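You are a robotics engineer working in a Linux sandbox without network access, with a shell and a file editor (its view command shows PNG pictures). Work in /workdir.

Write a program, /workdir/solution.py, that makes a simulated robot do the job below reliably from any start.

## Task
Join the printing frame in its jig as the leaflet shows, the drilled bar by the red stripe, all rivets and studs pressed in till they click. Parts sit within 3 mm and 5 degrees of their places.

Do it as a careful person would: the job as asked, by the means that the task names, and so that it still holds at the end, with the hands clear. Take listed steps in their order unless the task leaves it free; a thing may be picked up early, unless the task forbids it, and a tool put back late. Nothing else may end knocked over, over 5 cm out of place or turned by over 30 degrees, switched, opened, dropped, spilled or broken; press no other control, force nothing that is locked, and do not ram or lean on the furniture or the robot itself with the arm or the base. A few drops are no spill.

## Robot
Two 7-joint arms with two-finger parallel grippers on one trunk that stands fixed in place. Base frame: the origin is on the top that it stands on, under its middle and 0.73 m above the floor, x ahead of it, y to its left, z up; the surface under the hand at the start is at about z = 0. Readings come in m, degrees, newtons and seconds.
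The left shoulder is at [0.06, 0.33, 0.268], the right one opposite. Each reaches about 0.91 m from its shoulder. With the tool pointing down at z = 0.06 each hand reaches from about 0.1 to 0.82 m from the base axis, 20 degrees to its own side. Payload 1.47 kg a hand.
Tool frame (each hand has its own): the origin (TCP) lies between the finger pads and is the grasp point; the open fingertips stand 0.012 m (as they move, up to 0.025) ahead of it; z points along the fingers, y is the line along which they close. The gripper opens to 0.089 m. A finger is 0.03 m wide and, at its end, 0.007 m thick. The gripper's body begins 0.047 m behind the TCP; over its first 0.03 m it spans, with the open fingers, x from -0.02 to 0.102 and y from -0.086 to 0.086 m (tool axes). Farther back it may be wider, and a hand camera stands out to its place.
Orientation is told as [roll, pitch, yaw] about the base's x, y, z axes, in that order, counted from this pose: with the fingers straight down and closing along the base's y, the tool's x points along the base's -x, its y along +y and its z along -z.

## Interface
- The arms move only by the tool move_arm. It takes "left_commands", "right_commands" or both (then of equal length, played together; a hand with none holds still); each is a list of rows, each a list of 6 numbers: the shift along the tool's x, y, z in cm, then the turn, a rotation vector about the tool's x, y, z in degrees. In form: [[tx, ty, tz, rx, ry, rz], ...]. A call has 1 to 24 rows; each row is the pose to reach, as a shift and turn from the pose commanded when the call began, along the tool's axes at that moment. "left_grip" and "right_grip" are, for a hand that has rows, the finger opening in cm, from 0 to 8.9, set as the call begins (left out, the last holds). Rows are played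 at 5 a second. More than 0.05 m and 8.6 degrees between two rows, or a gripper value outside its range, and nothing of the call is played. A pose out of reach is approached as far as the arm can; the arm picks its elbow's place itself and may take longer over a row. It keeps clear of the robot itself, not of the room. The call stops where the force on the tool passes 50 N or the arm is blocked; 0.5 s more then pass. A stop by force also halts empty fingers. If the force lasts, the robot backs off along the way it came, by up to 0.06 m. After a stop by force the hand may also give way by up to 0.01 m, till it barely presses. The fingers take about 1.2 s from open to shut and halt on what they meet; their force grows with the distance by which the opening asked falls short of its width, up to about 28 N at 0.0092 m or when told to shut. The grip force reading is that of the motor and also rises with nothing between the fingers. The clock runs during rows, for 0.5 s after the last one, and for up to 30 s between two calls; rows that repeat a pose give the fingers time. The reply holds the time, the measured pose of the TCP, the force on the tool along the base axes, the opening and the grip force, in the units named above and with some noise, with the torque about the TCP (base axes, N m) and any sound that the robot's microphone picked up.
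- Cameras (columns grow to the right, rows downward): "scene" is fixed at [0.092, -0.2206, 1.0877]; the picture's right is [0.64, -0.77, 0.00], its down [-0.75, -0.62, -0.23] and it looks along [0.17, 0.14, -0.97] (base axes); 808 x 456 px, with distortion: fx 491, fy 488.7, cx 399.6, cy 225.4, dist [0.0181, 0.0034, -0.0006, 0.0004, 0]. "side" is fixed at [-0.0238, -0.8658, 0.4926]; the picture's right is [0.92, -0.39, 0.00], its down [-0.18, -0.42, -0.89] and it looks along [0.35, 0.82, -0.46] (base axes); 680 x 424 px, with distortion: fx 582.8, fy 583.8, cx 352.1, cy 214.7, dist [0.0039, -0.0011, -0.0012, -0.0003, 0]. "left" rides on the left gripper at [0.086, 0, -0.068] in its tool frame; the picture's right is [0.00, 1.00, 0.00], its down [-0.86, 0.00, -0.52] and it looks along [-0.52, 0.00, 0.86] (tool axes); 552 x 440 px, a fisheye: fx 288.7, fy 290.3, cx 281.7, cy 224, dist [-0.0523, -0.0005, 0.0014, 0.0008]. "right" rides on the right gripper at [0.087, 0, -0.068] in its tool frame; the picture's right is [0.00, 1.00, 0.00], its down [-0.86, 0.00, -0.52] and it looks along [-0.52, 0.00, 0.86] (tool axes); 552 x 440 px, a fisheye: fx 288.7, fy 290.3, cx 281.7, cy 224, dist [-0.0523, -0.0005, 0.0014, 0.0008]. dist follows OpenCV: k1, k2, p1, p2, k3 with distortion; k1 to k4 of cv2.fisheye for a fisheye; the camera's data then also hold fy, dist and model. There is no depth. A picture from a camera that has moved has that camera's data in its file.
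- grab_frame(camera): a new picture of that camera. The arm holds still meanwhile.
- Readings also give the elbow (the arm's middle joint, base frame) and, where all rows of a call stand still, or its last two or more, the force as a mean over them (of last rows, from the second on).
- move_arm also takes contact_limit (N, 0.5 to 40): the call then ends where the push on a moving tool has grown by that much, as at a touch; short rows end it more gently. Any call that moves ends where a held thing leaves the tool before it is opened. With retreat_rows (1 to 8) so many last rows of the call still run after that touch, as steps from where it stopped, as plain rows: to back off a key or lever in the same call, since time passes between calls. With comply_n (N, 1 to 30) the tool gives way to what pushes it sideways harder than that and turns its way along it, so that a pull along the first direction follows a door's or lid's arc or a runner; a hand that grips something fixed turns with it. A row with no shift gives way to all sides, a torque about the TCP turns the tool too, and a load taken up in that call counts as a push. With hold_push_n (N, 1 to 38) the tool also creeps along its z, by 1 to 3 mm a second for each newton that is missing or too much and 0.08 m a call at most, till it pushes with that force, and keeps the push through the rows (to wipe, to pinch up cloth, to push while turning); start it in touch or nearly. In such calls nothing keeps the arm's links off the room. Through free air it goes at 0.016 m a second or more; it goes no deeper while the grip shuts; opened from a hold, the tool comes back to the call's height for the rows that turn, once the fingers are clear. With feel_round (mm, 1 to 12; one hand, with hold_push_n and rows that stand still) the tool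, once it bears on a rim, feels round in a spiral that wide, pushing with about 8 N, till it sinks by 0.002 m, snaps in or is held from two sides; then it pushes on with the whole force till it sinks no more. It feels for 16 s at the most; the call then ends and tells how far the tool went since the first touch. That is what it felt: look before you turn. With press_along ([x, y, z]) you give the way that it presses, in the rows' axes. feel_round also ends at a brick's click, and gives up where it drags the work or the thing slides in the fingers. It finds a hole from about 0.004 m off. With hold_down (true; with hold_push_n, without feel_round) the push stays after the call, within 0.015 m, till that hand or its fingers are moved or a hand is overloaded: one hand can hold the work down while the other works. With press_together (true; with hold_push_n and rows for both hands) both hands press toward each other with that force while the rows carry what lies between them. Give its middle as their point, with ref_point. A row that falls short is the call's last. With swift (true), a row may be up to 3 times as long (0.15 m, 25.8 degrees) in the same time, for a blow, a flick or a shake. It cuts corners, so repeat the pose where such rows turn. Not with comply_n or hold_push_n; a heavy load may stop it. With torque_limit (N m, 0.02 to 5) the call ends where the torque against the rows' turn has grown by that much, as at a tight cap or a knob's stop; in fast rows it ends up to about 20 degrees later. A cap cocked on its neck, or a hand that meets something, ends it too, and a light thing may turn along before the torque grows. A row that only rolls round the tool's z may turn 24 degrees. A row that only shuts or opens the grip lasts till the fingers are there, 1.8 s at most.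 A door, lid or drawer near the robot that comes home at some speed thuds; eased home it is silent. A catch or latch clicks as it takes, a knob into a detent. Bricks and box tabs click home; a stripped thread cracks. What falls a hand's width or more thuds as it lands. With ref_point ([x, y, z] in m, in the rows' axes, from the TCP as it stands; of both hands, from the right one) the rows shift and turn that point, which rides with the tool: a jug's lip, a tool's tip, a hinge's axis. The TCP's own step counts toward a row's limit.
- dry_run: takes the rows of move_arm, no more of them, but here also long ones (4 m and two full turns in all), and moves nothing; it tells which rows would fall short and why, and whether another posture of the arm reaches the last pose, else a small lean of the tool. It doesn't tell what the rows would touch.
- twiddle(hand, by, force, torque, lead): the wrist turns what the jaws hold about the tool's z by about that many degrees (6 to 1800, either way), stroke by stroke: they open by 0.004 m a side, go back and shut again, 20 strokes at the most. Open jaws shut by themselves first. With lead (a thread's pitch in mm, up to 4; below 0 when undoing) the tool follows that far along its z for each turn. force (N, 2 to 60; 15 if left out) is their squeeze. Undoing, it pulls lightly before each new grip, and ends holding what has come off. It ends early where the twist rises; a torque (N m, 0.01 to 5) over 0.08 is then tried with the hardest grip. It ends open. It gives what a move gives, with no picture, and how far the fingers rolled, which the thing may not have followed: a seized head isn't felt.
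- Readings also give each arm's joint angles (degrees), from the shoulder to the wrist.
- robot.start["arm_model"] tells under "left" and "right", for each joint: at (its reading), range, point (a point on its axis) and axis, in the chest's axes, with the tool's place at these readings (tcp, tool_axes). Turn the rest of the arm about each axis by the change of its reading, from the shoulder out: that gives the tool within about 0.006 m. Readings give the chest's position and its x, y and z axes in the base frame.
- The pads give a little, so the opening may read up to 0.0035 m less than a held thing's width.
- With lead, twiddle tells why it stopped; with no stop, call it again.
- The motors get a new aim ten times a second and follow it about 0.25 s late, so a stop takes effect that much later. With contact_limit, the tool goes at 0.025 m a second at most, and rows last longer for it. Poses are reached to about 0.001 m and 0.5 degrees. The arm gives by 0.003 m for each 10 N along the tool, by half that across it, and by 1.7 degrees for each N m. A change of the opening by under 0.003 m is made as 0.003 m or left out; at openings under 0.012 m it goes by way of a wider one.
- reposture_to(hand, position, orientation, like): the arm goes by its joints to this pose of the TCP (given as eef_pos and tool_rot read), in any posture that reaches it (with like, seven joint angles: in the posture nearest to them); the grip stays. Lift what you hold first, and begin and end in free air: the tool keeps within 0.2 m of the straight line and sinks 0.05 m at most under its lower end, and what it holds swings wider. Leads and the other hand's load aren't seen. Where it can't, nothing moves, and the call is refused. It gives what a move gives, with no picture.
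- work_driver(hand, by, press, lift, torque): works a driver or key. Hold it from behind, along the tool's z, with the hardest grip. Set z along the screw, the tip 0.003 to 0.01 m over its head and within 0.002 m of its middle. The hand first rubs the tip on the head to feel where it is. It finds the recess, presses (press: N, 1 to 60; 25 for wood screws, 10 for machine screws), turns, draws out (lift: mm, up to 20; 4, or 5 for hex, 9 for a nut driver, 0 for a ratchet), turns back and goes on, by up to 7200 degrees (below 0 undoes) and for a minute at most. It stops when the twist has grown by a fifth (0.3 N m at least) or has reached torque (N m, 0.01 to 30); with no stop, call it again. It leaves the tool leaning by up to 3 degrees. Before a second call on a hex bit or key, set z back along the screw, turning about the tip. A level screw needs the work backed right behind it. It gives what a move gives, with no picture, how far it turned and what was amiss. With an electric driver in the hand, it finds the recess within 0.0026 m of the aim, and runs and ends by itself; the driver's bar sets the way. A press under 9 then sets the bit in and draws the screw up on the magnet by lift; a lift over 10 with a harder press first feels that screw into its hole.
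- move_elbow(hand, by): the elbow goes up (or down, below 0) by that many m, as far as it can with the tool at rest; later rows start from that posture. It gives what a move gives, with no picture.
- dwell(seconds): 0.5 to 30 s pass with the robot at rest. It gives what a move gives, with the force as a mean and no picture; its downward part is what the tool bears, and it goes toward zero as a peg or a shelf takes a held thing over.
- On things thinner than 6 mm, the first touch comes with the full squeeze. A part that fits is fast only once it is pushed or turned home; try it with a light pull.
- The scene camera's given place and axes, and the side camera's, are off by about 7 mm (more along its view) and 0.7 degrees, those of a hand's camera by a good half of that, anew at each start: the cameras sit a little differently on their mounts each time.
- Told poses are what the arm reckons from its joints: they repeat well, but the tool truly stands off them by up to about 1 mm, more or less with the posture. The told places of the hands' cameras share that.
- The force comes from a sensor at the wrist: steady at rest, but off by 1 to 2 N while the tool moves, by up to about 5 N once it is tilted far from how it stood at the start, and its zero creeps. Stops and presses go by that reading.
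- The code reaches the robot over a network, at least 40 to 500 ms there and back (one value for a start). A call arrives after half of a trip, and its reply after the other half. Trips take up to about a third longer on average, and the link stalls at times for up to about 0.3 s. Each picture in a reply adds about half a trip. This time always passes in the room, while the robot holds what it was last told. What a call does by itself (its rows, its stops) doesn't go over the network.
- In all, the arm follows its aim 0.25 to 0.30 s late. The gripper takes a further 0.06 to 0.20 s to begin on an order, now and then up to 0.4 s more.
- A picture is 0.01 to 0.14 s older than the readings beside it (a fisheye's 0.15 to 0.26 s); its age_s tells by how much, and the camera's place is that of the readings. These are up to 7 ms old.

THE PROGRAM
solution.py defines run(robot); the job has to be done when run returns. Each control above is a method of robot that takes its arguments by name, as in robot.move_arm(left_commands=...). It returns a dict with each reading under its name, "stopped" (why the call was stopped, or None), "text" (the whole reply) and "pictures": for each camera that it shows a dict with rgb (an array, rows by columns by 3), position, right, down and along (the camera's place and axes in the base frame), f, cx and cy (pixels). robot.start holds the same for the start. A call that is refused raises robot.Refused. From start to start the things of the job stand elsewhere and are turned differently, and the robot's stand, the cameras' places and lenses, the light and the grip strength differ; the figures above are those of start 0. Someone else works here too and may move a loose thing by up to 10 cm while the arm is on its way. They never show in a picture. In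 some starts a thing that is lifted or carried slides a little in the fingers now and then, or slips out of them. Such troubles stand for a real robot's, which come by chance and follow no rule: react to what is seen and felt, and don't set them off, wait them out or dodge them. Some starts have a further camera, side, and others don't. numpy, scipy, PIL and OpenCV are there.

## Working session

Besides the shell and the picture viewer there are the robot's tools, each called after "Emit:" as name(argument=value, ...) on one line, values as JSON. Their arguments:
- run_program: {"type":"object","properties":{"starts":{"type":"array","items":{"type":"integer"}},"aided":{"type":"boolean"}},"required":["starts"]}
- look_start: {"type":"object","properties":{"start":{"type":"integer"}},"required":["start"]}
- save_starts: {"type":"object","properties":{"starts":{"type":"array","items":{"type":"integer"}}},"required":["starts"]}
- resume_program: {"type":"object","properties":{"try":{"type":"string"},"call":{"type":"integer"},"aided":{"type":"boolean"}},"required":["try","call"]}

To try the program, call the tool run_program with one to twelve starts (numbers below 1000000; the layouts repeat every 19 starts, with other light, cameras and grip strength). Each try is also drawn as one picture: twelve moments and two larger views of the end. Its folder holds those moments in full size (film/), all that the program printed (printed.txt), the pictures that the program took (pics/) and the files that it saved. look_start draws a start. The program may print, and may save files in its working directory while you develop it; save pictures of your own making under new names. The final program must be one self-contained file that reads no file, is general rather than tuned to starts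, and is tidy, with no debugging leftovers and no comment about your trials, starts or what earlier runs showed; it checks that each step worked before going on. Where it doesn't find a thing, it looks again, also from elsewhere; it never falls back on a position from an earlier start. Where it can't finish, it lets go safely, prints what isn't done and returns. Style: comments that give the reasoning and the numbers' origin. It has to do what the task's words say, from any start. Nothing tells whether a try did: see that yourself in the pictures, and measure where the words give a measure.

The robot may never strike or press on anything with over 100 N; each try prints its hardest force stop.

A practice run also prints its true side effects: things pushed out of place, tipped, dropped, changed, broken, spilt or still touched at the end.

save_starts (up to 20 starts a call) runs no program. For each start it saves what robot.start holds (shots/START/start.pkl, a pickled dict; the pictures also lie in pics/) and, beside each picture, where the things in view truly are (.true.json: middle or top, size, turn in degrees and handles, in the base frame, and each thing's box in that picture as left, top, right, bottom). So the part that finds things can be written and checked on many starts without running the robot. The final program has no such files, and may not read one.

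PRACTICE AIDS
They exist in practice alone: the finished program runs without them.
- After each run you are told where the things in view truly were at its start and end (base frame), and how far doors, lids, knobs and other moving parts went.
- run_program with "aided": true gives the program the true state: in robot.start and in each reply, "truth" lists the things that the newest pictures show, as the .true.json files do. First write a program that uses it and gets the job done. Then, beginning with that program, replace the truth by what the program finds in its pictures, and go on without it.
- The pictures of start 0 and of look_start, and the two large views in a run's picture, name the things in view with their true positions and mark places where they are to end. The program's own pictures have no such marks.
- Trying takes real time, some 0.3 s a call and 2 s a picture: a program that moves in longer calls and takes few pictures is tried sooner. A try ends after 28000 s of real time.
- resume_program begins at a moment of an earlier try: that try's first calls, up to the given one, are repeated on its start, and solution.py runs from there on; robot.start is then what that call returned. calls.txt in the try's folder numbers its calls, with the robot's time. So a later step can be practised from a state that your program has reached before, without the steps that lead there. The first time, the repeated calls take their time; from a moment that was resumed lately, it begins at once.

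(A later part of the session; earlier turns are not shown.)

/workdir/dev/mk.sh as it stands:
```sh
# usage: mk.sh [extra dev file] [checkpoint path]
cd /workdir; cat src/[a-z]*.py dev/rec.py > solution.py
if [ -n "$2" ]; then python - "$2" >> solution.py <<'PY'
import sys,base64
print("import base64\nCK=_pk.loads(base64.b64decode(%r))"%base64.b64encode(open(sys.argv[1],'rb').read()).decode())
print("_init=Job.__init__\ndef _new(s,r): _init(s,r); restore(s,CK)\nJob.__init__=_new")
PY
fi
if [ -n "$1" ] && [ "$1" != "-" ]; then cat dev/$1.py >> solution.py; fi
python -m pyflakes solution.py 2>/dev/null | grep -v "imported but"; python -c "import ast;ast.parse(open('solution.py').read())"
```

```bash
cd /workdir && cat src/dd_find.py; cat v/all.txt | head -150
```

```text
# ---------------------------------------------------------------------------
# Finding things
# ---------------------------------------------------------------------------

TABLE = ((0.0, 0.72), (-0.62, 0.56))  # its extent in x and y
CELL = 3 * MM


def plan_map(views, material, points):
    """How much the views agree that the material is at these points, and how many see each."""
    total, count = 0, 0
    for view in views:
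        pixels = view.project(points)
        seen = view.sample(view.clear(), pixels)
        total, count = total + seen * view.sample(view.map(material), pixels), count + seen
    return total / np.maximum(count, 1), count


def grid(area, z, cell=CELL):
    x, y = np.meshgrid(*(np.arange(low, high, cell) for low, high in area))
    return np.dstack([x, y, np.full(x.shape, z)])


def search(views, patches, yaws, count=1):
    """The likeliest places of a pattern on the table, as (score, pose), best first.

    A patch is a level rectangle in mm: (material, z, x range, y range, weight).
    """
    layers = {(material, z): plan_map(views, material, grid(TABLE, z * MM))[0] for material, z, *_ in patches}
    size = int(max(np.hypot(np.abs(xs).max(), np.abs(ys).max()) for _, _, xs, ys, _ in patches) * MM / CELL) + 2
    cells = grid([(-size, size + 1)] * 2, 0, 1) * CELL / MM
    scores = []
    for yaw in yaws:
        x, y, _ = np.moveaxis(cells @ rot(Z, yaw), -1, 0)
        kernels = dict.fromkeys(layers, 0)
        for material, z, xs, ys, weight in patches:
            inside = step(np.minimum(np.minimum(x - min(xs), max(xs) - x), np.minimum(y - min(ys), max(ys) - y)), -1.5, 1.5)
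            kernels[material, z] = kernels[material, z] + weight * inside / inside.sum()
        scores.append(sum(cv2.filter2D(layers[key], -1, kernel, borderType=cv2.BORDER_CONSTANT)
                          for key, kernel in kernels.items()))
    best, turn = np.max(scores, axis=0), np.argmax(scores, axis=0)
    peaks = np.argwhere(best == cv2.dilate(best, np.ones((7, 7))))
    places = grid(TABLE, 0)
    return [(best[i, j], upright(*places[i, j], yaws[turn[i, j]]))
            for i, j in peaks[np.argsort(-best[tuple(peaks.T)])[:count]]]


def find_jig(views):
    """The jig, by its yellow stops round a blue plate and by the stripe, or None."""
    patches = [("red", PLATE, (-65, 65), (110, 122), 0.35), ("plate", PLATE, (-90, 90), (-65, 65), 0.25)]
    for i, j in itertools.product((-1, 1), repeat=2):
        patches.append(("yellow", 26, (94 * i, 128 * i), (106 * j, 116 * j), 0.08))
        patches.append(("yellow", 26, (131 * i, 141 * i), (69 * j, 103 * j), 0.08))
    score, T = search(views, patches, np.arange(0, 360, 4))[0]
    return fit(Thing("jig", JIG, T), views, FLAT, (14, 10, 6, 4, 3)) if score > 0.45 else None


def find_board(views):
    """The rivets' board, a light block on a dark base, or None."""
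    patches = [("wood", 33, (-46, 46), (-86, 86), 0.6), ("timber", 9, (-66, 66), (-106, 106), 0.4)]
    for side in (-1, 1):
        patches.append(("timber", 9, (76 * side, 96 * side), (-100, 100), -0.25))
        patches.append(("timber", 9, (-60, 60), (116 * side, 136 * side), -0.25))
    score, T = search(views, patches, np.arange(0, 180, 4))[0]
    board = fit(Thing("board", RIVET_BOARD, T), views, FLAT, (12, 8, 5, 3))
    return board if score > 0.4 and support(board, views) > 0.3 else None


def find_leaflet(views):
    """The leaflet, which faces the robot from the back of the table, or None.

    Its paper is lighter or darker than the table, as the light falls. So the search goes by the
    step in brightness across its four edges, which has one sign along an edge.
    """
    foot, top = LEAFLET[0].corners[:2]
    across, up = np.array([-2 * foot[0], 0, 0]), top - foot
    share = np.linspace(0.05, 0.95, 10)[:, None]
    edges = np.array([foot + share * across, top + share * across, foot + share * up, foot + across + share * up])
    inward = 4 * MM * unit(np.array([up, -up, across, -across]))[:, None]
    images = [np.log(view.colour.mean(2) + 0.1) for view in views]

    def ranked(xs, ys, yaws):
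        places, rows = np.array(list(itertools.product(xs, ys, [0]))), []
        for yaw in yaws:
            points = places[:, None, None, None] + np.array([edges + inward, edges - inward]) @ rot(Z, yaw).T
            score = 0
            for view, image in zip(views, images):
                pixels = view.project(points)
                light, seen = view.sample(image, pixels), view.sample(view.clear(), pixels).min(1)
                score += np.abs((seen * np.clip((light[:, 0] - light[:, 1]) / 0.1, -1, 1)).sum(2)).sum(1)
            rows += [(score[k], *places[k, :2], yaw) for k in np.argsort(-score)[:3]]
        return sorted(rows, reverse=True)

    rough = ranked(np.arange(0.42, 0.62, 0.005), np.arange(-0.2, 0.15, 0.007), np.arange(-110, -69, 1.5))
    fine = np.arange(-2, 3)
    score, x, y, yaw = max(ranked(x + 2 * MM * fine, y + 2 * MM * fine, yaw + 0.5 * fine)[0] for _, x, y, yaw in rough[:12])
    note('leaflet', np.round([score, x, y, yaw], 3))
    return Thing("leaflet", LEAFLET, upright(x, y, 0, yaw)) if score > 8 * len(views) else None


def find_bars(views, known, spot, radius, count):
    """Up to `count` bars round a spot, besides the known things, however they have come to lie."""
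    candidates = []
    # Their tops are this high on the table, on the timber board or the jig's plate, and on other things.
    for half, top in itertools.product((130, 105), (25, 34, 46, 58)):
        patches = [("wood", top, (4 - half, half - 4), (-11, 11), 1.0)]
        for side in (-1, 1):
            patches.append(("wood", top, (-half, half), (16 * side, 24 * side), -0.4))
            patches.append(("wood", top, ((half + 5) * side, (half + 20) * side), (-11, 11), -0.1))
        candidates += [(score, half, shifted(T, (top - 12) * MM * Z))
                       for score, T in search(views, patches, np.arange(0, 180, 3), 12)
                       if score > 0.2 and np.abs(T[:3, 3] - spot)[:2].max() < radius]
    bars, tried = [], []
    for score, _, T in sorted(candidates, key=lambda candidate: -candidate[0]):
        others, spine = [*known, *bars], np.outer(np.linspace(-75 * MM, 75 * MM, 16), X)
        taken = [np.median(thing.gap(apply(T, spine))) < 3 * MM for thing in others if thing.kind != "jig"]
        if any(taken) or any(apart(T, U)[0] < 0.025 and abs(T[:3, 0] @ U[:3, 0]) > 0.98 for U in tried):
            continue
        if len(bars) == count or len(tried) == count + 8:
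            break
        # The length that the search preferred isn't trusted: every kind of bar is tried at the
        # best place that was found for its own length, on each of its four faces.
        fits = []
        for kind, solids in BARS.items():
            near = [(other, U) for other, half, U in candidates if (half == 105) == (kind == "short bar")
                    and abs((U[:3, 3] - T[:3, 3]) @ T[:3, 1]) < 12 * MM and apart(U, T)[0] < 0.06]
            for roll in (0, 90, 180, 270) if near else ():
                U = max(near, key=lambda candidate: candidate[0])[1] @ pose(axes=rot(X, roll))
                bar = fit(Thing(kind, solids, U), views, FREE, (10, 6, 3), others)
                fits.append((bar_evidence(bar, views, others), bar))
        bar = fit(max(fits, key=lambda entry: entry[0])[1], views, FREE, (4, 3, 3), others)
        note('  bar', tw(bar.T), ' '.join('%s%.1f' % (b.kind[0], e) for e, b in fits), round(score, 2), round(support(bar, views, others), 2))
        tried.append(T)
        if room_around(apply(bar.T, spine), 0, others) > 5 * MM and support(bar, views, others) > 0.55:
            bars.append(bar)
    return bars


def bar_evidence(bar, views, others):
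    """How well the views bear a bar out. Its ends and holes tell most about its kind and side."""
    outlines = [Outline(view, bar, others).measure(3) for view in views]
    hits, local, material = (np.concatenate(part) for part in
                             zip(*[(o.hits(), o.local, o.material) for o in outlines]))
    telling = (np.abs(local[:, 0]) > half_length(bar) - 28 * MM) | (material == "hole")
    # A bar on its back looks much like an upright one 12 mm lower, but bars seldom float.
    foot = bar.corners()[:, 2].min() / MM
    return ((hits - 0.4) * np.where(telling, 3, 1)).sum() / 100 - 0.25 * max(foot - 14, -2 - foot, 0)


class Blots:
    """Small patches of a pin's colour in a view, where no known thing accounts for them."""

    def __init__(self, view, material, known):
        self.view, self.map = view, view.map(material)
        if material == "black":
            # Shade can be as dark as a rivet, but not much darker than everything round it.
            around = cv2.morphologyEx(view.colour, cv2.MORPH_CLOSE, np.ones((45, 45)))
            self.map = self.map * step((view.colour / (around + 0.01)).min(2), 0.85, 0.62)
        height, width = self.map.shape
        pixels = np.mgrid[:width:2, :height:2].T + 0.5
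        depth, what = view.cast(pixels.reshape(-1, 2), known + view.held)
        depth[np.isin(what, (material, "hole", "paper"))] = 0  # the leaflet has pictures of pins
        depth = cv2.erode(np.minimum(depth, 9).astype(np.float32).reshape(pixels.shape[:2]), np.ones((3, 3)))
        self.depth = cv2.resize(depth, (width, height), interpolation=cv2.INTER_NEAREST) * view.clear()

    def at(self, pixels, distance):
        """The likeness at these pixels, and whether something so far away would show there."""
        seen = self.view.sample(self.depth, pixels) > distance - 5 * MM
        return self.view.sample(self.map, pixels) * seen, seen

    def at_points(self, points):
        return self.at(self.view.project(points), np.linalg.norm(points - self.view.T[:3, 3], axis=-1))

    def match(self, heads, tips, radius):
        """-1 to 1: how well pins from these heads to these tips would fill the blots, and no more."""
        distance = np.linalg.norm(heads - self.view.T[:3, 3], axis=-1)[:, None]
        scale = self.view.focal[0] / distance
        head = self.view.project(heads)
        shank = self.view.project(tips) - head
        length = np.linalg.norm(shank, axis=1, keepdims=True) + 1e-9
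        along = shank / length * scale
        across = along[:, ::-1] * [1, -1]
        rim = radius + 3 * MM
        waist = head + along * np.maximum(0.8 * length / scale, rim)
        inside = [head + side * (radius - 2.5 * MM) * across for side in (-1, 1)] + [head - 3 * MM * along]
        inside += [head + share * shank for share in (0.45, 0.7, 0.92)]
        outside = [head + side * rim * across for side in (-1, 1)] + [waist + side * 7 * MM * across for side in (-1, 1)]
        outside += [head - rim * along, head + along * np.maximum(length / scale + 5 * MM, rim)]
        filled, seen = self.at(np.stack(inside, 1), distance)
        spilt, _ = self.at(np.stack(outside, 1), distance)
        return (filled + 0.5 * ~seen).mean(1) - seen.mean(1) * spilt.mean(1)


def pin_at(kind, head, direction):
    """A pin with the middle of its head here and its shank pointing this way."""
    axes = axes_from(-direction, np.cross(direction, [0.6, 0.8, 0.01]))
    return Thing(kind, PINS[kind], pose(head + HEAD_MIDDLE * direction, axes))


def pin_evidence(pin, views, others):
    """The views' support for the outline of a pin's head and of its shank."""
    return [support(pin, views, others, lambda outline: outline.solid == part) for part in (0, 1)]


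def pins_in_holes(views, places, known):
    """The pins that stand in holes at these places, which are on the wood's top."""
    pins = []
    for place in places:
        tries = [Thing(kind, solids, pose(place)) for kind, solids in PINS.items()]
        for pin in tries:
            least = [view.sample(view.map(pin.solids[0].material), view.project(place + 8 * MM * Z))
                     for view in views if view.sees(place + 8 * MM * Z)]
            if least and np.median(least) > 0.5:
                pin = fit(pin, views, FREE * [0.2, 0.2, 0.2, HELD, HELD, HELD], (6, 4, 3), known)
                if pin_evidence(pin, views, known)[0] > 0.45 and np.linalg.norm(pin.position - place) < 5 * MM:
                    pins.append(pin)
    return pins


def loose_pin(views, kind, known, spot, radius):
    """The likeliest pin of a kind that lies about round a spot, besides the known things, or None."""
    rise = np.linspace(-0.9, 1, 160)  # directions that are spread evenly, by the golden angle
    turn = 2.39996 * np.arange(160)
    directions = np.column_stack([np.sqrt(1 - rise ** 2) * np.cos(turn), np.sqrt(1 - rise ** 2) * np.sin(turn), rise])
    model = Thing(kind, PINS[kind], np.eye(4))
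    width, length = pin_size(model)
    blots = [Blots(view, model.solids[0].material, known) for view in views]

    def clearance(points):
        return np.minimum(points[:, 2], room_around(points[:, None], 0, known))

    # A head can only be where all views that see the place show its colour, and it lies on something.
    area = [(max(at - radius, low), min(at + radius, high)) for at, (low, high) in zip(spot, TABLE)]
    heads = np.array([grid(area, z, 2 * MM) for z in np.arange(4 * MM, 56 * MM, 2 * MM)]).reshape(-1, 3)
    lookers = np.zeros(len(heads))
    for blot in blots:
        colour, seen = blot.at_points(heads)
        heads, lookers = (values[(colour > 0.4) | ~seen] for values in (heads, lookers + seen))
    heads = heads[lookers >= 2]
    height = clearance(heads)
    heads, height = (values[(height > 3.5 * MM) & (height < 22 * MM)] for values in (heads, height))
    if not len(heads):
        return None
    scores = []
    for direction in directions:
        tips = heads + (length + HEAD_MIDDLE) * direction
        match = np.mean([blot.match(heads, tips, width / 2) for blot in blots], axis=0)
        scores.append(match - (clearance(tips) < -2 * MM))
    scores = np.transpose(scores) - np.maximum(height - 11 * MM, 0)[:, None] / 0.05
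    best, most = None, 0.9
    for _ in range(6):
        i, k = np.unravel_index(scores.argmax(), scores.shape)
        if scores[i, k] < 0.45 or most > 1.35:
            break
        guess = pin_at(kind, heads[i], directions[k])
        pin = fit(guess, views, FREE * [0.3, 0.3, 0.3, 1, 1, 1], (5, 4, 3, 3), known)
        evidence = pin_evidence(pin, views, known)
        note('  pin', np.round(heads[i] / MM), directions[k].round(2), scores[i, k].round(2), np.round(evidence, 2), tw(pin.T)[:3], (-pin.T[:3, 2]).round(2))
        scores[np.ix_(np.linalg.norm(heads - heads[i], axis=1) < 8 * MM, directions @ directions[k] > 0.8)] = -1
        if evidence[0] > 0.35 and sum(evidence) > most:
            best, most = pin, sum(evidence)
    return best
== 0 ['scene', 'right', 'left', 'side'] [0.3885, 0.0508, 0.306] [-0.1, -0.1, -0.1] [0.3583, -0.2931, 0.3389] [0.0, 0.0, -0.1] [0.0, -0.0002, 0.2679] [1.0, -0.0004, 0.0] [ 0.092  -0.2206  1.0877] 288.7 (440, 552, 3)
    black push rivet [0.271, -0.378, 0.028] [0.016, 0.016, 0.031] -90.0 0
    black push rivet [0.296, -0.227, 0.007] [0.016, 0.016, 0.031] 63.0 78
    black push rivet [0.297, -0.196, 0.007] [0.016, 0.016, 0.031] 35.0 78
    black push rivet [0.373, -0.432, 0.008] [0.016, 0.016, 0.031] -67.0 92
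    drilled long bar [0.31, 0.322, 0.021] [0.26, 0.026, 0.024] -2.0 0
    frame jig [0.308, -0.011, 0.015] [0.3, 0.25, 0.03] -90.0 0
    frame leaflet [0.578, 0.023, 0.133] [0.42, 0.193, 0.265] -91.0 0
    plain long bar [0.305, 0.206, 0.021] [0.26, 0.026, 0.024] -2.0 0
    red register stud [0.401, -0.378, 0.036] [0.02, 0.02, 0.034] -90.0 0
    red register stud [0.401, -0.318, 0.036] [0.02, 0.02, 0.034] -90.0 0
    rivet board [0.336, -0.348, 0.017] [0.14, 0.22, 0.033] -90.0 0
    short bar [0.307, 0.264, 0.021] [0.21, 0.026, 0.024] -2.0 0
    short bar [0.356, 0.383, 0.021] [0.21, 0.026, 0.024] 176.0 0
    timber board [0.312, 0.293, 0.009] [0.23, 0.28, 0.017] -92.0 0
== 1 ['scene', 'right', 'left', 'side'] [0.4617, -0.033, 0.3233] [0.0, 0.0, 0.0] [0.4193, -0.4299, 0.2771] [0.0, 0.0, -0.1] [-0.0001, 0.0, 0.2679] [1.0, 0.0, 0.0] [-0.0246  0.0368  1.0463] 288.7 (440, 552, 3)
    black push rivet [0.289, -0.249, 0.007] [0.016, 0.016, 0.031] 169.0 78
    black push rivet [0.351, -0.25, 0.007] [0.016, 0.016, 0.031] 177.0 78
    black push rivet [0.356, -0.479, 0.016] [0.016, 0.016, 0.031] 104.0 78
    black push rivet [0.405, -0.467, 0.028] [0.016, 0.016, 0.031] -120.0 0
    drilled long bar [0.297, 0.265, 0.021] [0.26, 0.026, 0.024] 178.0 0
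    frame jig [0.358, -0.061, 0.015] [0.3, 0.25, 0.03] -90.0 0
    frame leaflet [0.635, -0.005, 0.133] [0.42, 0.193, 0.265] -89.0 0
    plain long bar [0.316, 0.153, 0.021] [0.26, 0.026, 0.024] 6.0 0
    red register stud [0.461, -0.499, 0.036] [0.02, 0.02, 0.034] -120.0 0
    red register stud [0.491, -0.447, 0.036] [0.02, 0.02, 0.034] -120.0 0
    rivet board [0.419, -0.441, 0.017] [0.14, 0.22, 0.033] -120.0 0
    short bar [0.31, 0.211, 0.021] [0.21, 0.026, 0.024] 6.0 0
    short bar [0.319, 0.35, 0.021] [0.21, 0.026, 0.024] 2.0 0
    timber board [0.31, 0.24, 0.009] [0.23, 0.28, 0.017] -84.0 0
== 2 ['scene', 'right', 'left', 'side'] [0.4618, 0.032, 0.3203] [-0.1, -0.1, -0.1] [0.4, -0.4982, 0.3495] [0.0, -0.2, 0.0] [0.0001, 0.0002, 0.2679] [1.0, 0.0, 0.0] [0.0615 0.0051 1.0863] 288.7 (440, 552, 3)
    black push rivet [0.309, -0.253, 0.007] [0.016, 0.016, 0.031] 25.0 78
    black push rivet [0.357, -0.472, 0.016] [0.016, 0.016, 0.031] -34.0 78
    black push rivet [0.372, -0.239, 0.007] [0.016, 0.016, 0.031] -50.0 78
    black push rivet [0.404, -0.455, 0.028] [0.016, 0.016, 0.031] -120.0 0
    drilled long bar [0.304, 0.257, 0.021] [0.26, 0.026, 0.024] 2.0 0
    frame jig [0.358, -0.061, 0.015] [0.3, 0.25, 0.03] -90.0 0
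    frame leaflet [0.63, -0.075, 0.133] [0.42, 0.193, 0.265] -99.0 0
    plain long bar [0.308, 0.141, 0.021] [0.26, 0.026, 0.024] 2.0 0
    red register stud [0.46, -0.487, 0.036] [0.02, 0.02, 0.034] -120.0 0
    red register stud [0.49, -0.435, 0.036] [0.02, 0.02, 0.034] -120.0 0
    rivet board [0.418, -0.429, 0.017] [0.14, 0.22, 0.033] -120.0 0
    short bar [0.306, 0.199, 0.021] [0.21, 0.026, 0.024] 2.0 0
    short bar [0.344, 0.359, 0.018] [0.21, 0.026, 0.024] 16.0 12
    timber board [0.308, 0.228, 0.009] [0.23, 0.28, 0.017] -88.0 0
== 3 ['scene', 'right', 'left', 'side'] [0.4627, 0.0123, 0.25] [0.0, 0.0, 0.0] [0.3709, -0.3744, 0.3479] [0.1, 0.0, -0.1] [-0.0, 0.0001, 0.268] [1.0, 0.0, 0.0] [0.0445 0.0355 1.0941] 288.7 (440, 552, 3)
    black push rivet [0.244, -0.415, 0.007] [0.016, 0.016, 0.031] 64.0 78
    black push rivet [0.244, -0.283, 0.028] [0.016, 0.016, 0.031] -91.0 0
    black push rivet [0.309, -0.285, 0.028] [0.016, 0.016, 0.031] -91.0 0
    black push rivet [0.313, -0.429, 0.007] [0.016, 0.016, 0.031] 74.0 78
    drilled long bar [0.32, 0.32, 0.021] [0.26, 0.026, 0.024] 5.0 0
    frame jig [0.315, -0.047, 0.015] [0.3, 0.25, 0.03] -76.0 0
    frame leaflet [0.595, 0.0, 0.133] [0.42, 0.193, 0.265] -92.0 0
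    plain long bar [0.289, 0.19, 0.021] [0.26, 0.026, 0.024] 10.0 0
    red register stud [0.372, -0.346, 0.036] [0.02, 0.02, 0.034] -91.0 0
    red register stud [0.374, -0.286, 0.036] [0.02, 0.02, 0.034] -91.0 0
    rivet board [0.308, -0.315, 0.017] [0.14, 0.22, 0.033] -91.0 0
    short bar [0.268, 0.407, 0.02] [0.21, 0.026, 0.024] 16.0 17
    short bar [0.324, 0.262, 0.021] [0.21, 0.026, 0.024] 5.0 0
    timber board [0.325, 0.291, 0.009] [0.23, 0.28, 0.017] -85.0 0
== 4 ['scene', 'right', 'left', 'side'] [0.3888, 0.0456, 0.2809] [0.0, 0.0, -0.1] [0.362, -0.2885, 0.332] [0.0, 0.0, -0.1] [-0.0, 0.0001, 0.2681] [1.0, -0.0004, 0.0] [-0.0716 -0.1247  1.0727] 288.7 (440, 552, 3)
    black push rivet [0.296, -0.376, 0.028] [0.016, 0.016, 0.031] -70.0 0
    black push rivet [0.311, -0.272, 0.007] [0.016, 0.016, 0.031] -76.0 78
    black push rivet [0.366, -0.449, 0.016] [0.016, 0.016, 0.031] -167.0 78
    black push rivet [0.376, -0.537, 0.007] [0.016, 0.016, 0.031] 50.0 78
    drilled long bar [0.347, 0.3, 0.021] [0.26, 0.026, 0.024] -24.0 0
    frame jig [0.358, -0.061, 0.015] [0.3, 0.25, 0.03] -90.0 0
    frame leaflet [0.628, -0.041, 0.133] [0.42, 0.193, 0.265] -90.0 0
    plain long bar [0.301, 0.194, 0.021] [0.26, 0.026, 0.024] -24.0 0
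    red register stud [0.418, -0.332, 0.036] [0.02, 0.02, 0.034] -70.0 0
    red register stud [0.438, -0.388, 0.036] [0.02, 0.02, 0.034] -70.0 0
    rivet board [0.367, -0.382, 0.017] [0.14, 0.22, 0.033] -70.0 0
    short bar [0.324, 0.247, 0.021] [0.21, 0.026, 0.024] -24.0 0
    short bar [0.371, 0.353, 0.021] [0.21, 0.026, 0.024] -24.0 0
    timber board [0.338, 0.272, 0.009] [0.23, 0.28, 0.017] -114.0 0
== 5 ['scene', 'right', 'left', 'side'] [0.38, 0.0955, 0.3403] [0.0, 0.0, 0.0] [0.4401, -0.2822, 0.2534] [0.0, 0.0, -0.1] [-0.0001, 0.0001, 0.2679] [1.0, -0.0004, 0.0] [-0.0445  0.0059  1.0891] 288.7 (440, 552, 3)
    black push rivet [0.256, -0.246, 0.028] [0.016, 0.016, 0.031] -84.0 0
    black push rivet [0.266, -0.409, 0.007] [0.016, 0.016, 0.031] 123.0 78
    black push rivet [0.298, -0.168, 0.013] [0.016, 0.016, 0.031] 119.0 114
    black push rivet [0.302, -0.328, 0.016] [0.016, 0.016, 0.031] 141.0 78
    drilled long bar [0.282, 0.313, 0.021] [0.26, 0.026, 0.024] 5.0 0
    frame jig [0.308, -0.011, 0.015] [0.3, 0.25, 0.03] -90.0 0
    frame leaflet [0.585, -0.051, 0.133] [0.42, 0.193, 0.265] -90.0 0
    plain long bar [0.292, 0.197, 0.021] [0.26, 0.026, 0.024] 5.0 0
    red register stud [0.385, -0.233, 0.036] [0.02, 0.02, 0.034] -84.0 0
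    red register stud [0.391, -0.292, 0.036] [0.02, 0.02, 0.034] -84.0 0
    rivet board [0.323, -0.269, 0.017] [0.14, 0.22, 0.033] -84.0 0
    short bar [0.287, 0.255, 0.021] [0.21, 0.026, 0.024] 5.0 0
    short bar [0.311, 0.416, 0.019] [0.21, 0.026, 0.024] 36.0 8
    timber board [0.287, 0.284, 0.009] [0.23, 0.28, 0.017] -85.0 0
== 6 ['scene', 'right', 'left', 'side'] [0.463, 0.0047, 0.3327] [0.0, 0.1, 0.0] [0.4639, -0.4416, 0.2428] [0.0, 0.0, 0.0] [0.0002, -0.0001, 0.268] [1.0, -0.0004, 0.0] [ 0.0331 -0.0438  1.0787] 288.7 (440, 552, 3)
    black push rivet [0.321, -0.252, 0.007] [0.016, 0.016, 0.031] -80.0 78
    black push rivet [0.344, -0.454, 0.007] [0.016, 0.016, 0.031] -119.0 78
    black push rivet [0.345, -0.335, 0.028] [0.016, 0.016, 0.031] -91.0 0
    black push rivet [0.409, -0.396, 0.028] [0.016, 0.016, 0.031] -91.0 0
    drilled long bar [0.3, 0.302, 0.021] [0.26, 0.026, 0.024] -13.0 0
    frame jig [0.358, -0.061, 0.015] [0.3, 0.25, 0.03] -90.0 0
    frame leaflet [0.606, -0.034, 0.133] [0.42, 0.193, 0.265] -90.0 0
    plain long bar [0.291, 0.182, 0.021] [0.26, 0.026, 0.024] -17.0 0
    red register stud [0.474, -0.396, 0.036] [0.02, 0.02, 0.034] -91.0 0
    red register stud [0.475, -0.336, 0.036] [0.02, 0.02, 0.034] -91.0 0
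    rivet board [0.41, -0.366, 0.017] [0.14, 0.22, 0.033] -91.0 0
    short bar [0.309, 0.238, 0.021] [0.21, 0.026, 0.024] -17.0 0
    short bar [0.343, 0.348, 0.021] [0.21, 0.026, 0.024] -17.0 0
    timber board [0.32, 0.264, 0.009] [0.23, 0.28, 0.017] -107.0 0
== 7 ['scene', 'right', 'left', 'side'] [0.3908, -0.0295, 0.3092] [0.0, 0.0, 0.1] [0.2294, -0.6928, 0.2696] [0.0, 0.0, 0.0] [-0.0, 0.0001, 0.268] [1.0, 0.0, 0.0] [ 0.5203 -0.229   1.1718] 288.7 (440, 552, 3)
    black push rivet [0.327, -0.455, 0.028] [0.016, 0.016, 0.031] -90.0 0
    black push rivet [0.328, -0.395, 0.028] [0.016, 0.016, 0.031] -90.0 0
    black push rivet [0.392, -0.456, 0.028] [0.016, 0.016, 0.031] -90.0 0
    black push rivet [0.392, -0.236, 0.007] [0.016, 0.016, 0.031] 30.0 78
    drilled long bar [0.329, 0.3, 0.021] [0.26, 0.026, 0.024] 9.0 0
    frame jig [0.308, -0.055, 0.015] [0.3, 0.25, 0.03] -10.0 0
    frame leaflet [0.641, -0.019, 0.133] [0.42, 0.193, 0.265] -85.0 0
    plain long bar [0.346, 0.185, 0.021] [0.26, 0.026, 0.024] 9.0 0
    red register stud [0.457, -0.456, 0.036] [0.02, 0.02, 0.034] -90.0 0
    red register stud [0.458, -0.396, 0.036] [0.02, 0.02, 0.034] -90.0 0
    rivet board [0.392, -0.426, 0.017] [0.14, 0.22, 0.033] -90.0 0
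    short bar [0.32, 0.357, 0.021] [0.21, 0.026, 0.024] 9.0 0
    short bar [0.338, 0.242, 0.021] [0.21, 0.026, 0.024] 9.0 0
    timber board [0.336, 0.272, 0.009] [0.23, 0.28, 0.017] -81.0 0
== 8 ['scene', 'right', 'left', 'side'] [0.4625, -0.02, 0.3278] [0.0, 0.0, 0.0] [0.419, -0.331, 0.2778] [0.0, 0.0, 0.0] [0.0001, 0.0001, 0.2681] [1.0, 0.0, 0.0] [0.3277 0.0434 1.0866] 288.7 (440, 552, 3)
    black push rivet [0.293, -0.331, 0.028] [0.016, 0.016, 0.031] -90.0 0
    black push rivet [0.331, -0.454, 0.007] [0.016, 0.016, 0.031] -101.0 78
    black push rivet [0.349, -0.268, 0.007] [0.016, 0.016, 0.031] -178.0 78
    black push rivet [0.376, -0.456, 0.016] [0.016, 0.016, 0.031] -73.0 180
    drilled long bar [0.325, 0.303, 0.021] [0.26, 0.026, 0.024] -1.0 0
    frame jig [0.358, -0.061, 0.015] [0.3, 0.25, 0.03] -90.0 0
    frame leaflet [0.615, -0.081, 0.133] [0.42, 0.193, 0.265] -96.0 0
    plain long bar [0.324, 0.187, 0.021] [0.26, 0.026, 0.024] -1.0 0
    red register stud [0.423, -0.391, 0.036] [0.02, 0.02, 0.034] -90.0 0
    red register stud [0.423, -0.331, 0.036] [0.02, 0.02, 0.034] -90.0 0
    rivet board [0.358, -0.361, 0.017] [0.14, 0.22, 0.033] -90.0 0
    short bar [0.325, 0.245, 0.021] [0.21, 0.026, 0.024] -1.0 0
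    short bar [0.326, 0.361, 0.021] [0.21, 0.026, 0.024] -1.0 0
== 9 ['scene', 'right', 'left', 'side'] [0.382, 0.0898, 0.3454] [0.1, 0.0, 0.1] [0.3665, -0.2825, 0.3496] [0.0, 0.0, -0.1] [-0.0001, 0.0, 0.2679] [1.0, -0.0004, 0.0] [ 0.1633 -0.1313  1.047 ] 288.7 (440, 552, 3)
    black push rivet [0.285, -0.167, 0.016] [0.016, 0.016, 0.031] 155.0 180
    black push rivet [0.301, -0.33, 0.012] [0.016, 0.016, 0.031] -105.0 110
    black push rivet [0.345, -0.227, 0.028] [0.016, 0.016, 0.031] -89.0 0
    black push rivet [0.397, -0.364, 0.007] [0.016, 0.016, 0.031] 134.0 78
    drilled long bar [0.299, 0.342, 0.021] [0.26, 0.026, 0.024] 10.0 0
    frame jig [0.338, -0.009, 0.015] [0.3, 0.25, 0.03] -173.0 0
    frame leaflet [0.637, 0.031, 0.133] [0.42, 0.193, 0.265] -96.0 0
    plain long bar [0.32, 0.228, 0.021] [0.26, 0.026, 0.024] 10.0 0
    red register stud [0.41, -0.225, 0.036] [0.02, 0.02, 0.034] -89.0 0
    red register stud [0.411, -0.285, 0.036] [0.02, 0.02, 0.034] -89.0 0
    rivet board [0.346, -0.257, 0.017] [0.14, 0.22, 0.033] -89.0 0
    short bar [0.289, 0.399, 0.021] [0.21, 0.026, 0.024] 10.0 0
    short bar [0.309, 0.285, 0.021] [0.21, 0.026, 0.024] 10.0 0
    timber board [0.307, 0.314, 0.009] [0.23, 0.28, 0.017] -80.0 0
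== 10 ['scene', 'right', 'left', 'side'] [0.462, 0.0222, 0.2912] [0.0, 0.2, 0.1] [0.428, -0.4229, 0.2787] [0.0, 0.0, 0.0] [0.0001, -0.0001, 0.2679] [1.0, 0.0, 0.0] [0.004  0.0038 1.0377] 288.7 (440, 552, 3)
```

```bash
cd /workdir && sh dev/mk.sh && wc -l solution.py
```

```text
2126 solution.py
```

Emit:
run_program(starts=[7,6])

```text
start 7: the program ran to its end; ended at 806 s after 465 calls; force stops 0; side effects: none; picture: runs/010_start7/film.png
truly, at the start (base frame, m): frame jig middle [0.308, -0.055, 0.015], turned -10.0 degrees; short bar middle [0.32, 0.357, 0.021], turned 9.0 degrees; drilled long bar middle [0.329, 0.3, 0.021], turned 9.0 degrees; short bar middle [0.338, 0.242, 0.021], turned 9.0 degrees; plain long bar middle [0.346, 0.185, 0.021], turned 9.0 degrees; black push rivet middle [0.328, -0.395, 0.028], turned -90.0 degrees; black push rivet middle [0.327, -0.455, 0.028], turned -90.0 degrees; black push rivet middle [0.392, -0.236, 0.007], turned 30.0 degrees; black push rivet middle [0.392, -0.456, 0.028], turned -90.0 degrees; red register stud middle [0.458, -0.396, 0.036], turned -90.0 degrees; red register stud middle [0.457, -0.456, 0.036], turned -90.0 degrees; frame leaflet middle [0.641, -0.019, 0.133], turned -85.0 degrees; rivet board middle [0.392, -0.426, 0.017], turned -90.0 degrees; timber board middle [0.336, 0.272, 0.009], turned -81.0 degrees
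truly, at the end (base frame, m): frame jig middle [0.308, -0.055, 0.015], turned -10.0 degrees; short bar middle [0.193, -0.034, 0.024], turned -100.0 degrees; drilled long bar middle [0.325, 0.036, 0.024], turned -10.0 degrees; short bar middle [0.423, -0.075, 0.024], turned 80.0 degrees; plain long bar middle [0.292, -0.145, 0.024], turned -10.0 degrees; black push rivet middle [0.21, 0.057, 0.031], turned -41.0 degrees; black push rivet middle [0.177, -0.125, 0.031], turned -120.0 degrees; black push rivet middle [0.407, -0.165, 0.031], turned -70.0 degrees; black push rivet middle [0.44, 0.016, 0.031], turned -2.0 degrees; red register stud middle [0.276, 0.045, 0.039], turned -79.0 degrees; red register stud middle [0.374, 0.027, 0.039], turned -51.0 degrees; rivet board middle [0.392, -0.426, 0.017], turned -90.0 degrees; timber board middle [0.336, 0.272, 0.009], turned -81.0 degrees
truly, parts that move: white proof box left back ear turns from 90 (shut) to 0 (open) degrees: 0 at the start, 0 to 0 on the way, 0 at the end; white proof box left side turns from 90 (shut) to 0 (open) degrees: 0 at the start, 0 to 0 on the way, 0 at the end; white proof box left lid wing turns from 90 (shut) to 0 (open) degrees: 0 at the start, 0 to 0 on the way, 0 at the end; white proof box left front ear turns from 90 (shut) to 0 (open) degrees: -0 at the start, -0 to -0 on the way, -0 at the end
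l [ 0.  0. -1.]
# 391 below [-0.   0.3 -0.1] [0.0, -0.0, -0.0] support 0.77
# 394 width 19.9 of 19.8
# 400 in hand [-0.2 -0.1  0.2] [-0.0, -0.0, -0.0] support 0.69
# 400 jig [0.5, -1.3, 1.4, -0.0, 0.1, -0.1] support 0.81
# 400 built drilled long bar [0.4, 0.8, 0.0, 0.0, 0.0, 0.1] support 0.82
# 400 hole [[0.4, 0.9, 0.0]]
# 402 tip (0, 0) sunk 10.9 of 11.5
# 407 jig [0.7, -0.8, 1.0, 0.0, -0.0, -0.1] support 0.66
# 407 built first stud [0.1, 0.5, 0.3, -0.1, 0.5, 0.0] support 0.63
# 411 jig [0.5, -1.0, 0.2, -0.0, 0.0, 0.0] support 0.66
# 411 built drilled long bar [0.4, 0.1, 0.0, 0.0, 0.0, 0.0] support 0.88
# 411 hole [[0.4, 0.1, 0.0]]
# 413 touch [ 0.3 -0.   1.4]
# 414 pressed 20 True [ 1.2  1.2 -0. ] [-5.4 -6.8 21.4]
# 415 ===== second stud 1 t=726
# 424 board [-0.3, -0.0, -0.1, 0.1, 0.0, 0.0] support 0.88
# 424 pin [457.2, -396.5, 32.3] -> [456.7, -396.5, 32.2] [-0. -0. -1.] [0.8 0. ]
# 424 take stud [-0.0, -0.0, 27.1] [-0. -0.  1.] opening 30.8 tool [-0. -0. -1.]
# 429 below [-0.2  0.  -0.1] [0.0, 0.0, 0.0] support 0.75
# 432 width 19.9 of 19.8
# 438 in hand [ 0.  -0.   0.4] [-0.1, -0.1, 0.0] support 0.66
# 438 jig [0.4, -0.4, -0.1, -0.0, 0.0, -0.0] support 0.57
# 438 built drilled long bar [0.6, 0.6, 0.0, 0.0, 0.0, 0.0] support 0.90
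# 438 hole [[0.6, 0.6, 0.0]]
# 440 tip (0, 0) sunk 11.6 of 11.5
# 445 jig [0.4, -0.4, 0.1, -0.0, -0.0, -0.0] support 0.69
# 445 built second stud [0.3, 0.4, 0.4, -0.1, 0.4, 0.0] support 0.69
# 449 jig [0.8, -0.3, 0.2, -0.1, -0.1, -0.0] support 0.71
# 449 built drilled long bar [0.6, 0.5, 0.0, 0.0, 0.0, 0.2] support 0.88
# 449 hole [[0.6, 0.3, 0.0]]
# 451 touch [-0.1  0.3  1.7]
# 452 pressed 20 True [0.6 1.5 0.3] [-4.3 -6.1 19. ]
# 453 ===== last look 1 t=789
# 462 look over drilled long bar [0.5, 0.2, 0.0, 0.0, -0.0, -0.2] support 0.92
# 462 look over plain long bar [-0.1, -0.2, -0.0, -0.0, 0.0, 0.1] support 0.76
# 462 look over first short bar [-0.8, -1.2, -0.0, 0.0, 0.0, -0.2] support 0.72
# 462 look over second short bar [0.4, 0.5, 0.0, 0.0, 0.0, -0.0] support 0.75
# 462 look over first rivet [0.4, 0.4, 0.8, -0.2, 0.1, -0.0] support 0.42
# 462 look over second rivet [0.1, 0.2, 0.4, -0.1, -0.0, -0.0] support 0.62
# 462 look over third rivet [0.4, 0.4, -0.0, -0.2, 0.2, -0.0] support 0.41
# 462 look over fourth rivet [0.3, 0.6, -0.5, -0.3, 0.2, 0.0] support 0.44
# 462 look over first stud [0.5, 0.5, 0.1, 0.2, -0.1, 0.0] support 0.82
# 462 look over second stud [0.5, 0.5, 0.1, 0.1, 0.5, -0.0] support 0.82
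The frame is joined.

start 6: the program ran to its end; ended at 1232 s after 714 calls; force stops 0; side effects: none; picture: runs/010_start6/film.png
truly, at the start (base frame, m): frame jig middle [0.358, -0.061, 0.015], turned -90.0 degrees; short bar middle [0.343, 0.348, 0.021], turned -17.0 degrees; drilled long bar middle [0.3, 0.302, 0.021], turned -13.0 degrees; short bar middle [0.309, 0.238, 0.021], turned -17.0 degrees; plain long bar middle [0.291, 0.182, 0.021], turned -17.0 degrees; black push rivet middle [0.345, -0.335, 0.028], turned -91.0 degrees; black push rivet middle [0.344, -0.454, 0.007], turned -119.0 degrees; black push rivet middle [0.321, -0.252, 0.007], turned -80.0 degrees; black push rivet middle [0.409, -0.396, 0.028], turned -91.0 degrees; red register stud middle [0.475, -0.336, 0.036], turned -91.0 degrees; red register stud middle [0.474, -0.396, 0.036], turned -91.0 degrees; rivet board middle [0.41, -0.366, 0.017], turned -91.0 degrees; frame leaflet middle [0.606, -0.034, 0.133], turned -90.0 degrees; timber board middle [0.32, 0.264, 0.009], turned -107.0 degrees
truly, at the end (base frame, m): frame jig middle [0.358, -0.061, 0.015], turned -90.0 degrees; short bar middle [0.359, -0.178, 0.024], turned -180.0 degrees; drilled long bar middle [0.451, -0.06, 0.024], turned 90.0 degrees; short bar middle [0.359, 0.057, 0.024], turned 180.0 degrees; plain long bar middle [0.267, -0.06, 0.024], turned 90.0 degrees; black push rivet middle [0.267, 0.057, 0.031], turned -1.0 degrees; black push rivet middle [0.425, -0.132, 0.02], turned 136.0 degrees; black push rivet middle [0.451, 0.057, 0.031], turned 137.0 degrees; black push rivet middle [0.451, -0.177, 0.031], turned -178.0 degrees; red register stud middle [0.475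, -0.336, 0.036], turned -91.0 degrees; red register stud middle [0.474, -0.396, 0.036], turned -91.0 degrees; rivet board middle [0.41, -0.366, 0.017], turned -91.0 degrees; timber board middle [0.32, 0.264, 0.009], turned -107.0 degrees
.9] [0.7  0.72 0.  ]
# 700   pin [ 419. -138.   18.] [0.54 0.36 0.76] 0.69 [0.58 0.27] [421.3, -137.9, 23.0] [0.62 0.29 0.73]
# 700   pin [ 429. -156.   18.] [-0.7   0.69  0.18] 0.68 [0.22 0.52] [424.5, -151.2, 15.9] [-0.65  0.74  0.19]
# 700   pin [ 417. -136.   16.] [ 0.13 -0.97 -0.22] 0.67 [0.44 0.33] [419.3, -142.8, 17.8] [ 0.18 -0.96 -0.23]
# 700   pin [ 415. -142.   16.] [ 0.73  0.68 -0.05] 0.66 [0.71 0.53] [421.0, -136.3, 18.8] [0.7  0.72 0.  ]
# 700   pin [ 425. -156.   18.] [-0.13  0.43  0.89] 0.67 [0.22 0.38] [424.9, -151.5, 23.4] [-0.18  0.47  0.86]
# 700   pin [ 429. -154.   20.] [ 0.46 -0.29 -0.84] 0.66 [0.21 0.  ] [428.8, -155.5, 14.9] [ 0.56 -0.29 -0.78]
# 700   pin [ 427. -154.   22.] [-0.85 -0.4  -0.35] 0.65 [0.22 0.1 ] [423.1, -155.1, 18.7] [-0.73 -0.51 -0.45]
# 700   pin [ 421. -156.   22.] [ 0.6   0.66 -0.46] 0.65 [0.09 0.16] [424.3, -153.5, 19.5] [ 0.52  0.71 -0.47]
# 700   pin [ 423. -150.   34.] [ 0.46 -0.29 -0.84] 0.64 [0.23 0.13] [422.2, -151.3, 30.1] [ 0.36 -0.43 -0.83]
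# 700   pin [ 423. -160.   16.] [-1.   -0.01 -0.04] 0.63 [0.01 0.2 ] [416.4, -159.3, 15.4] [-1.   -0.01 -0.02]
# 700 survey [ 0.42 -0.14  0.02] [('stud', [474.6, -396.0, 32.1, -0.0, -0.0, 0.0]), ('stud', [475.3, -335.9, 32.0, 0.0, -0.0, -0.0]), ('stud', [474.8, -395.8, 31.6, 0.0, -0.0, -0.0]), ('stud', [475.3, -335.6, 31.4, 0.0, 0.0, 0.0]), ('stud', [474.5, -395.5, 32.0, -0.0, -0.0, -0.0]), ('stud', [475.1, -335.5, 32.0, -0.0, -0.0, 0.0]), ('stud', [474.8, -395.7, 31.4, 0.0, -0.0, 0.0]), ('stud', [475.3, -335.7, 31.6, -0.0, 0.0, -0.0]), ('stud', [474.6, -336.7, 32.0, -0.0, -0.0, 0.0]), ('stud', [474.8, -336.9, 31.1, 0.0, -0.0, 0.0]), ('rivet', [421.0, -136.3, 18.8, 92.0, -19.9, -49.5])]
# 709   pin [ 428. -151.   18.] [ 0.54  0.45 -0.71] 0.72 [0.18 0.13] [429.7, -150.2, 14.6] [ 0.6   0.57 -0.56]
# 709   pin [ 428. -143.   20.] [-0.75  0.62 -0.23] 0.68 [0.09 0.09] [423.9, -139.7, 18.7] [-0.67  0.65 -0.37]
# 709   pin [ 416. -135.   20.] [ 0.58 -0.81  0.13] 0.67 [0.14 0.3 ] [418.3, -139.4, 18.8] [ 0.64 -0.77  0.08]
# 709   pin [ 428. -149.   16.] [-0.01  0.92  0.39] 0.67 [0.18 0.17] [427.5, -146.1, 17.7] [0.02 0.89 0.45]
# 709   pin [ 418. -133.   16.] [-0.28 -0.78 -0.57] 0.66 [0.17 0.07] [416.8, -138.0, 13.0] [-0.34 -0.85 -0.4 ]
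# 709   pin [ 426. -151.   18.] [ 0.17 -0.76 -0.63] 0.65 [0.23 0.  ] [427.6, -156.0, 15.3] [ 0.29 -0.74 -0.61]
fourth rivet: a rivet isn't where it was
# 709 TROUBLE a rivet isn't where it was
Not done: fourth rivet, first stud, second stud
```

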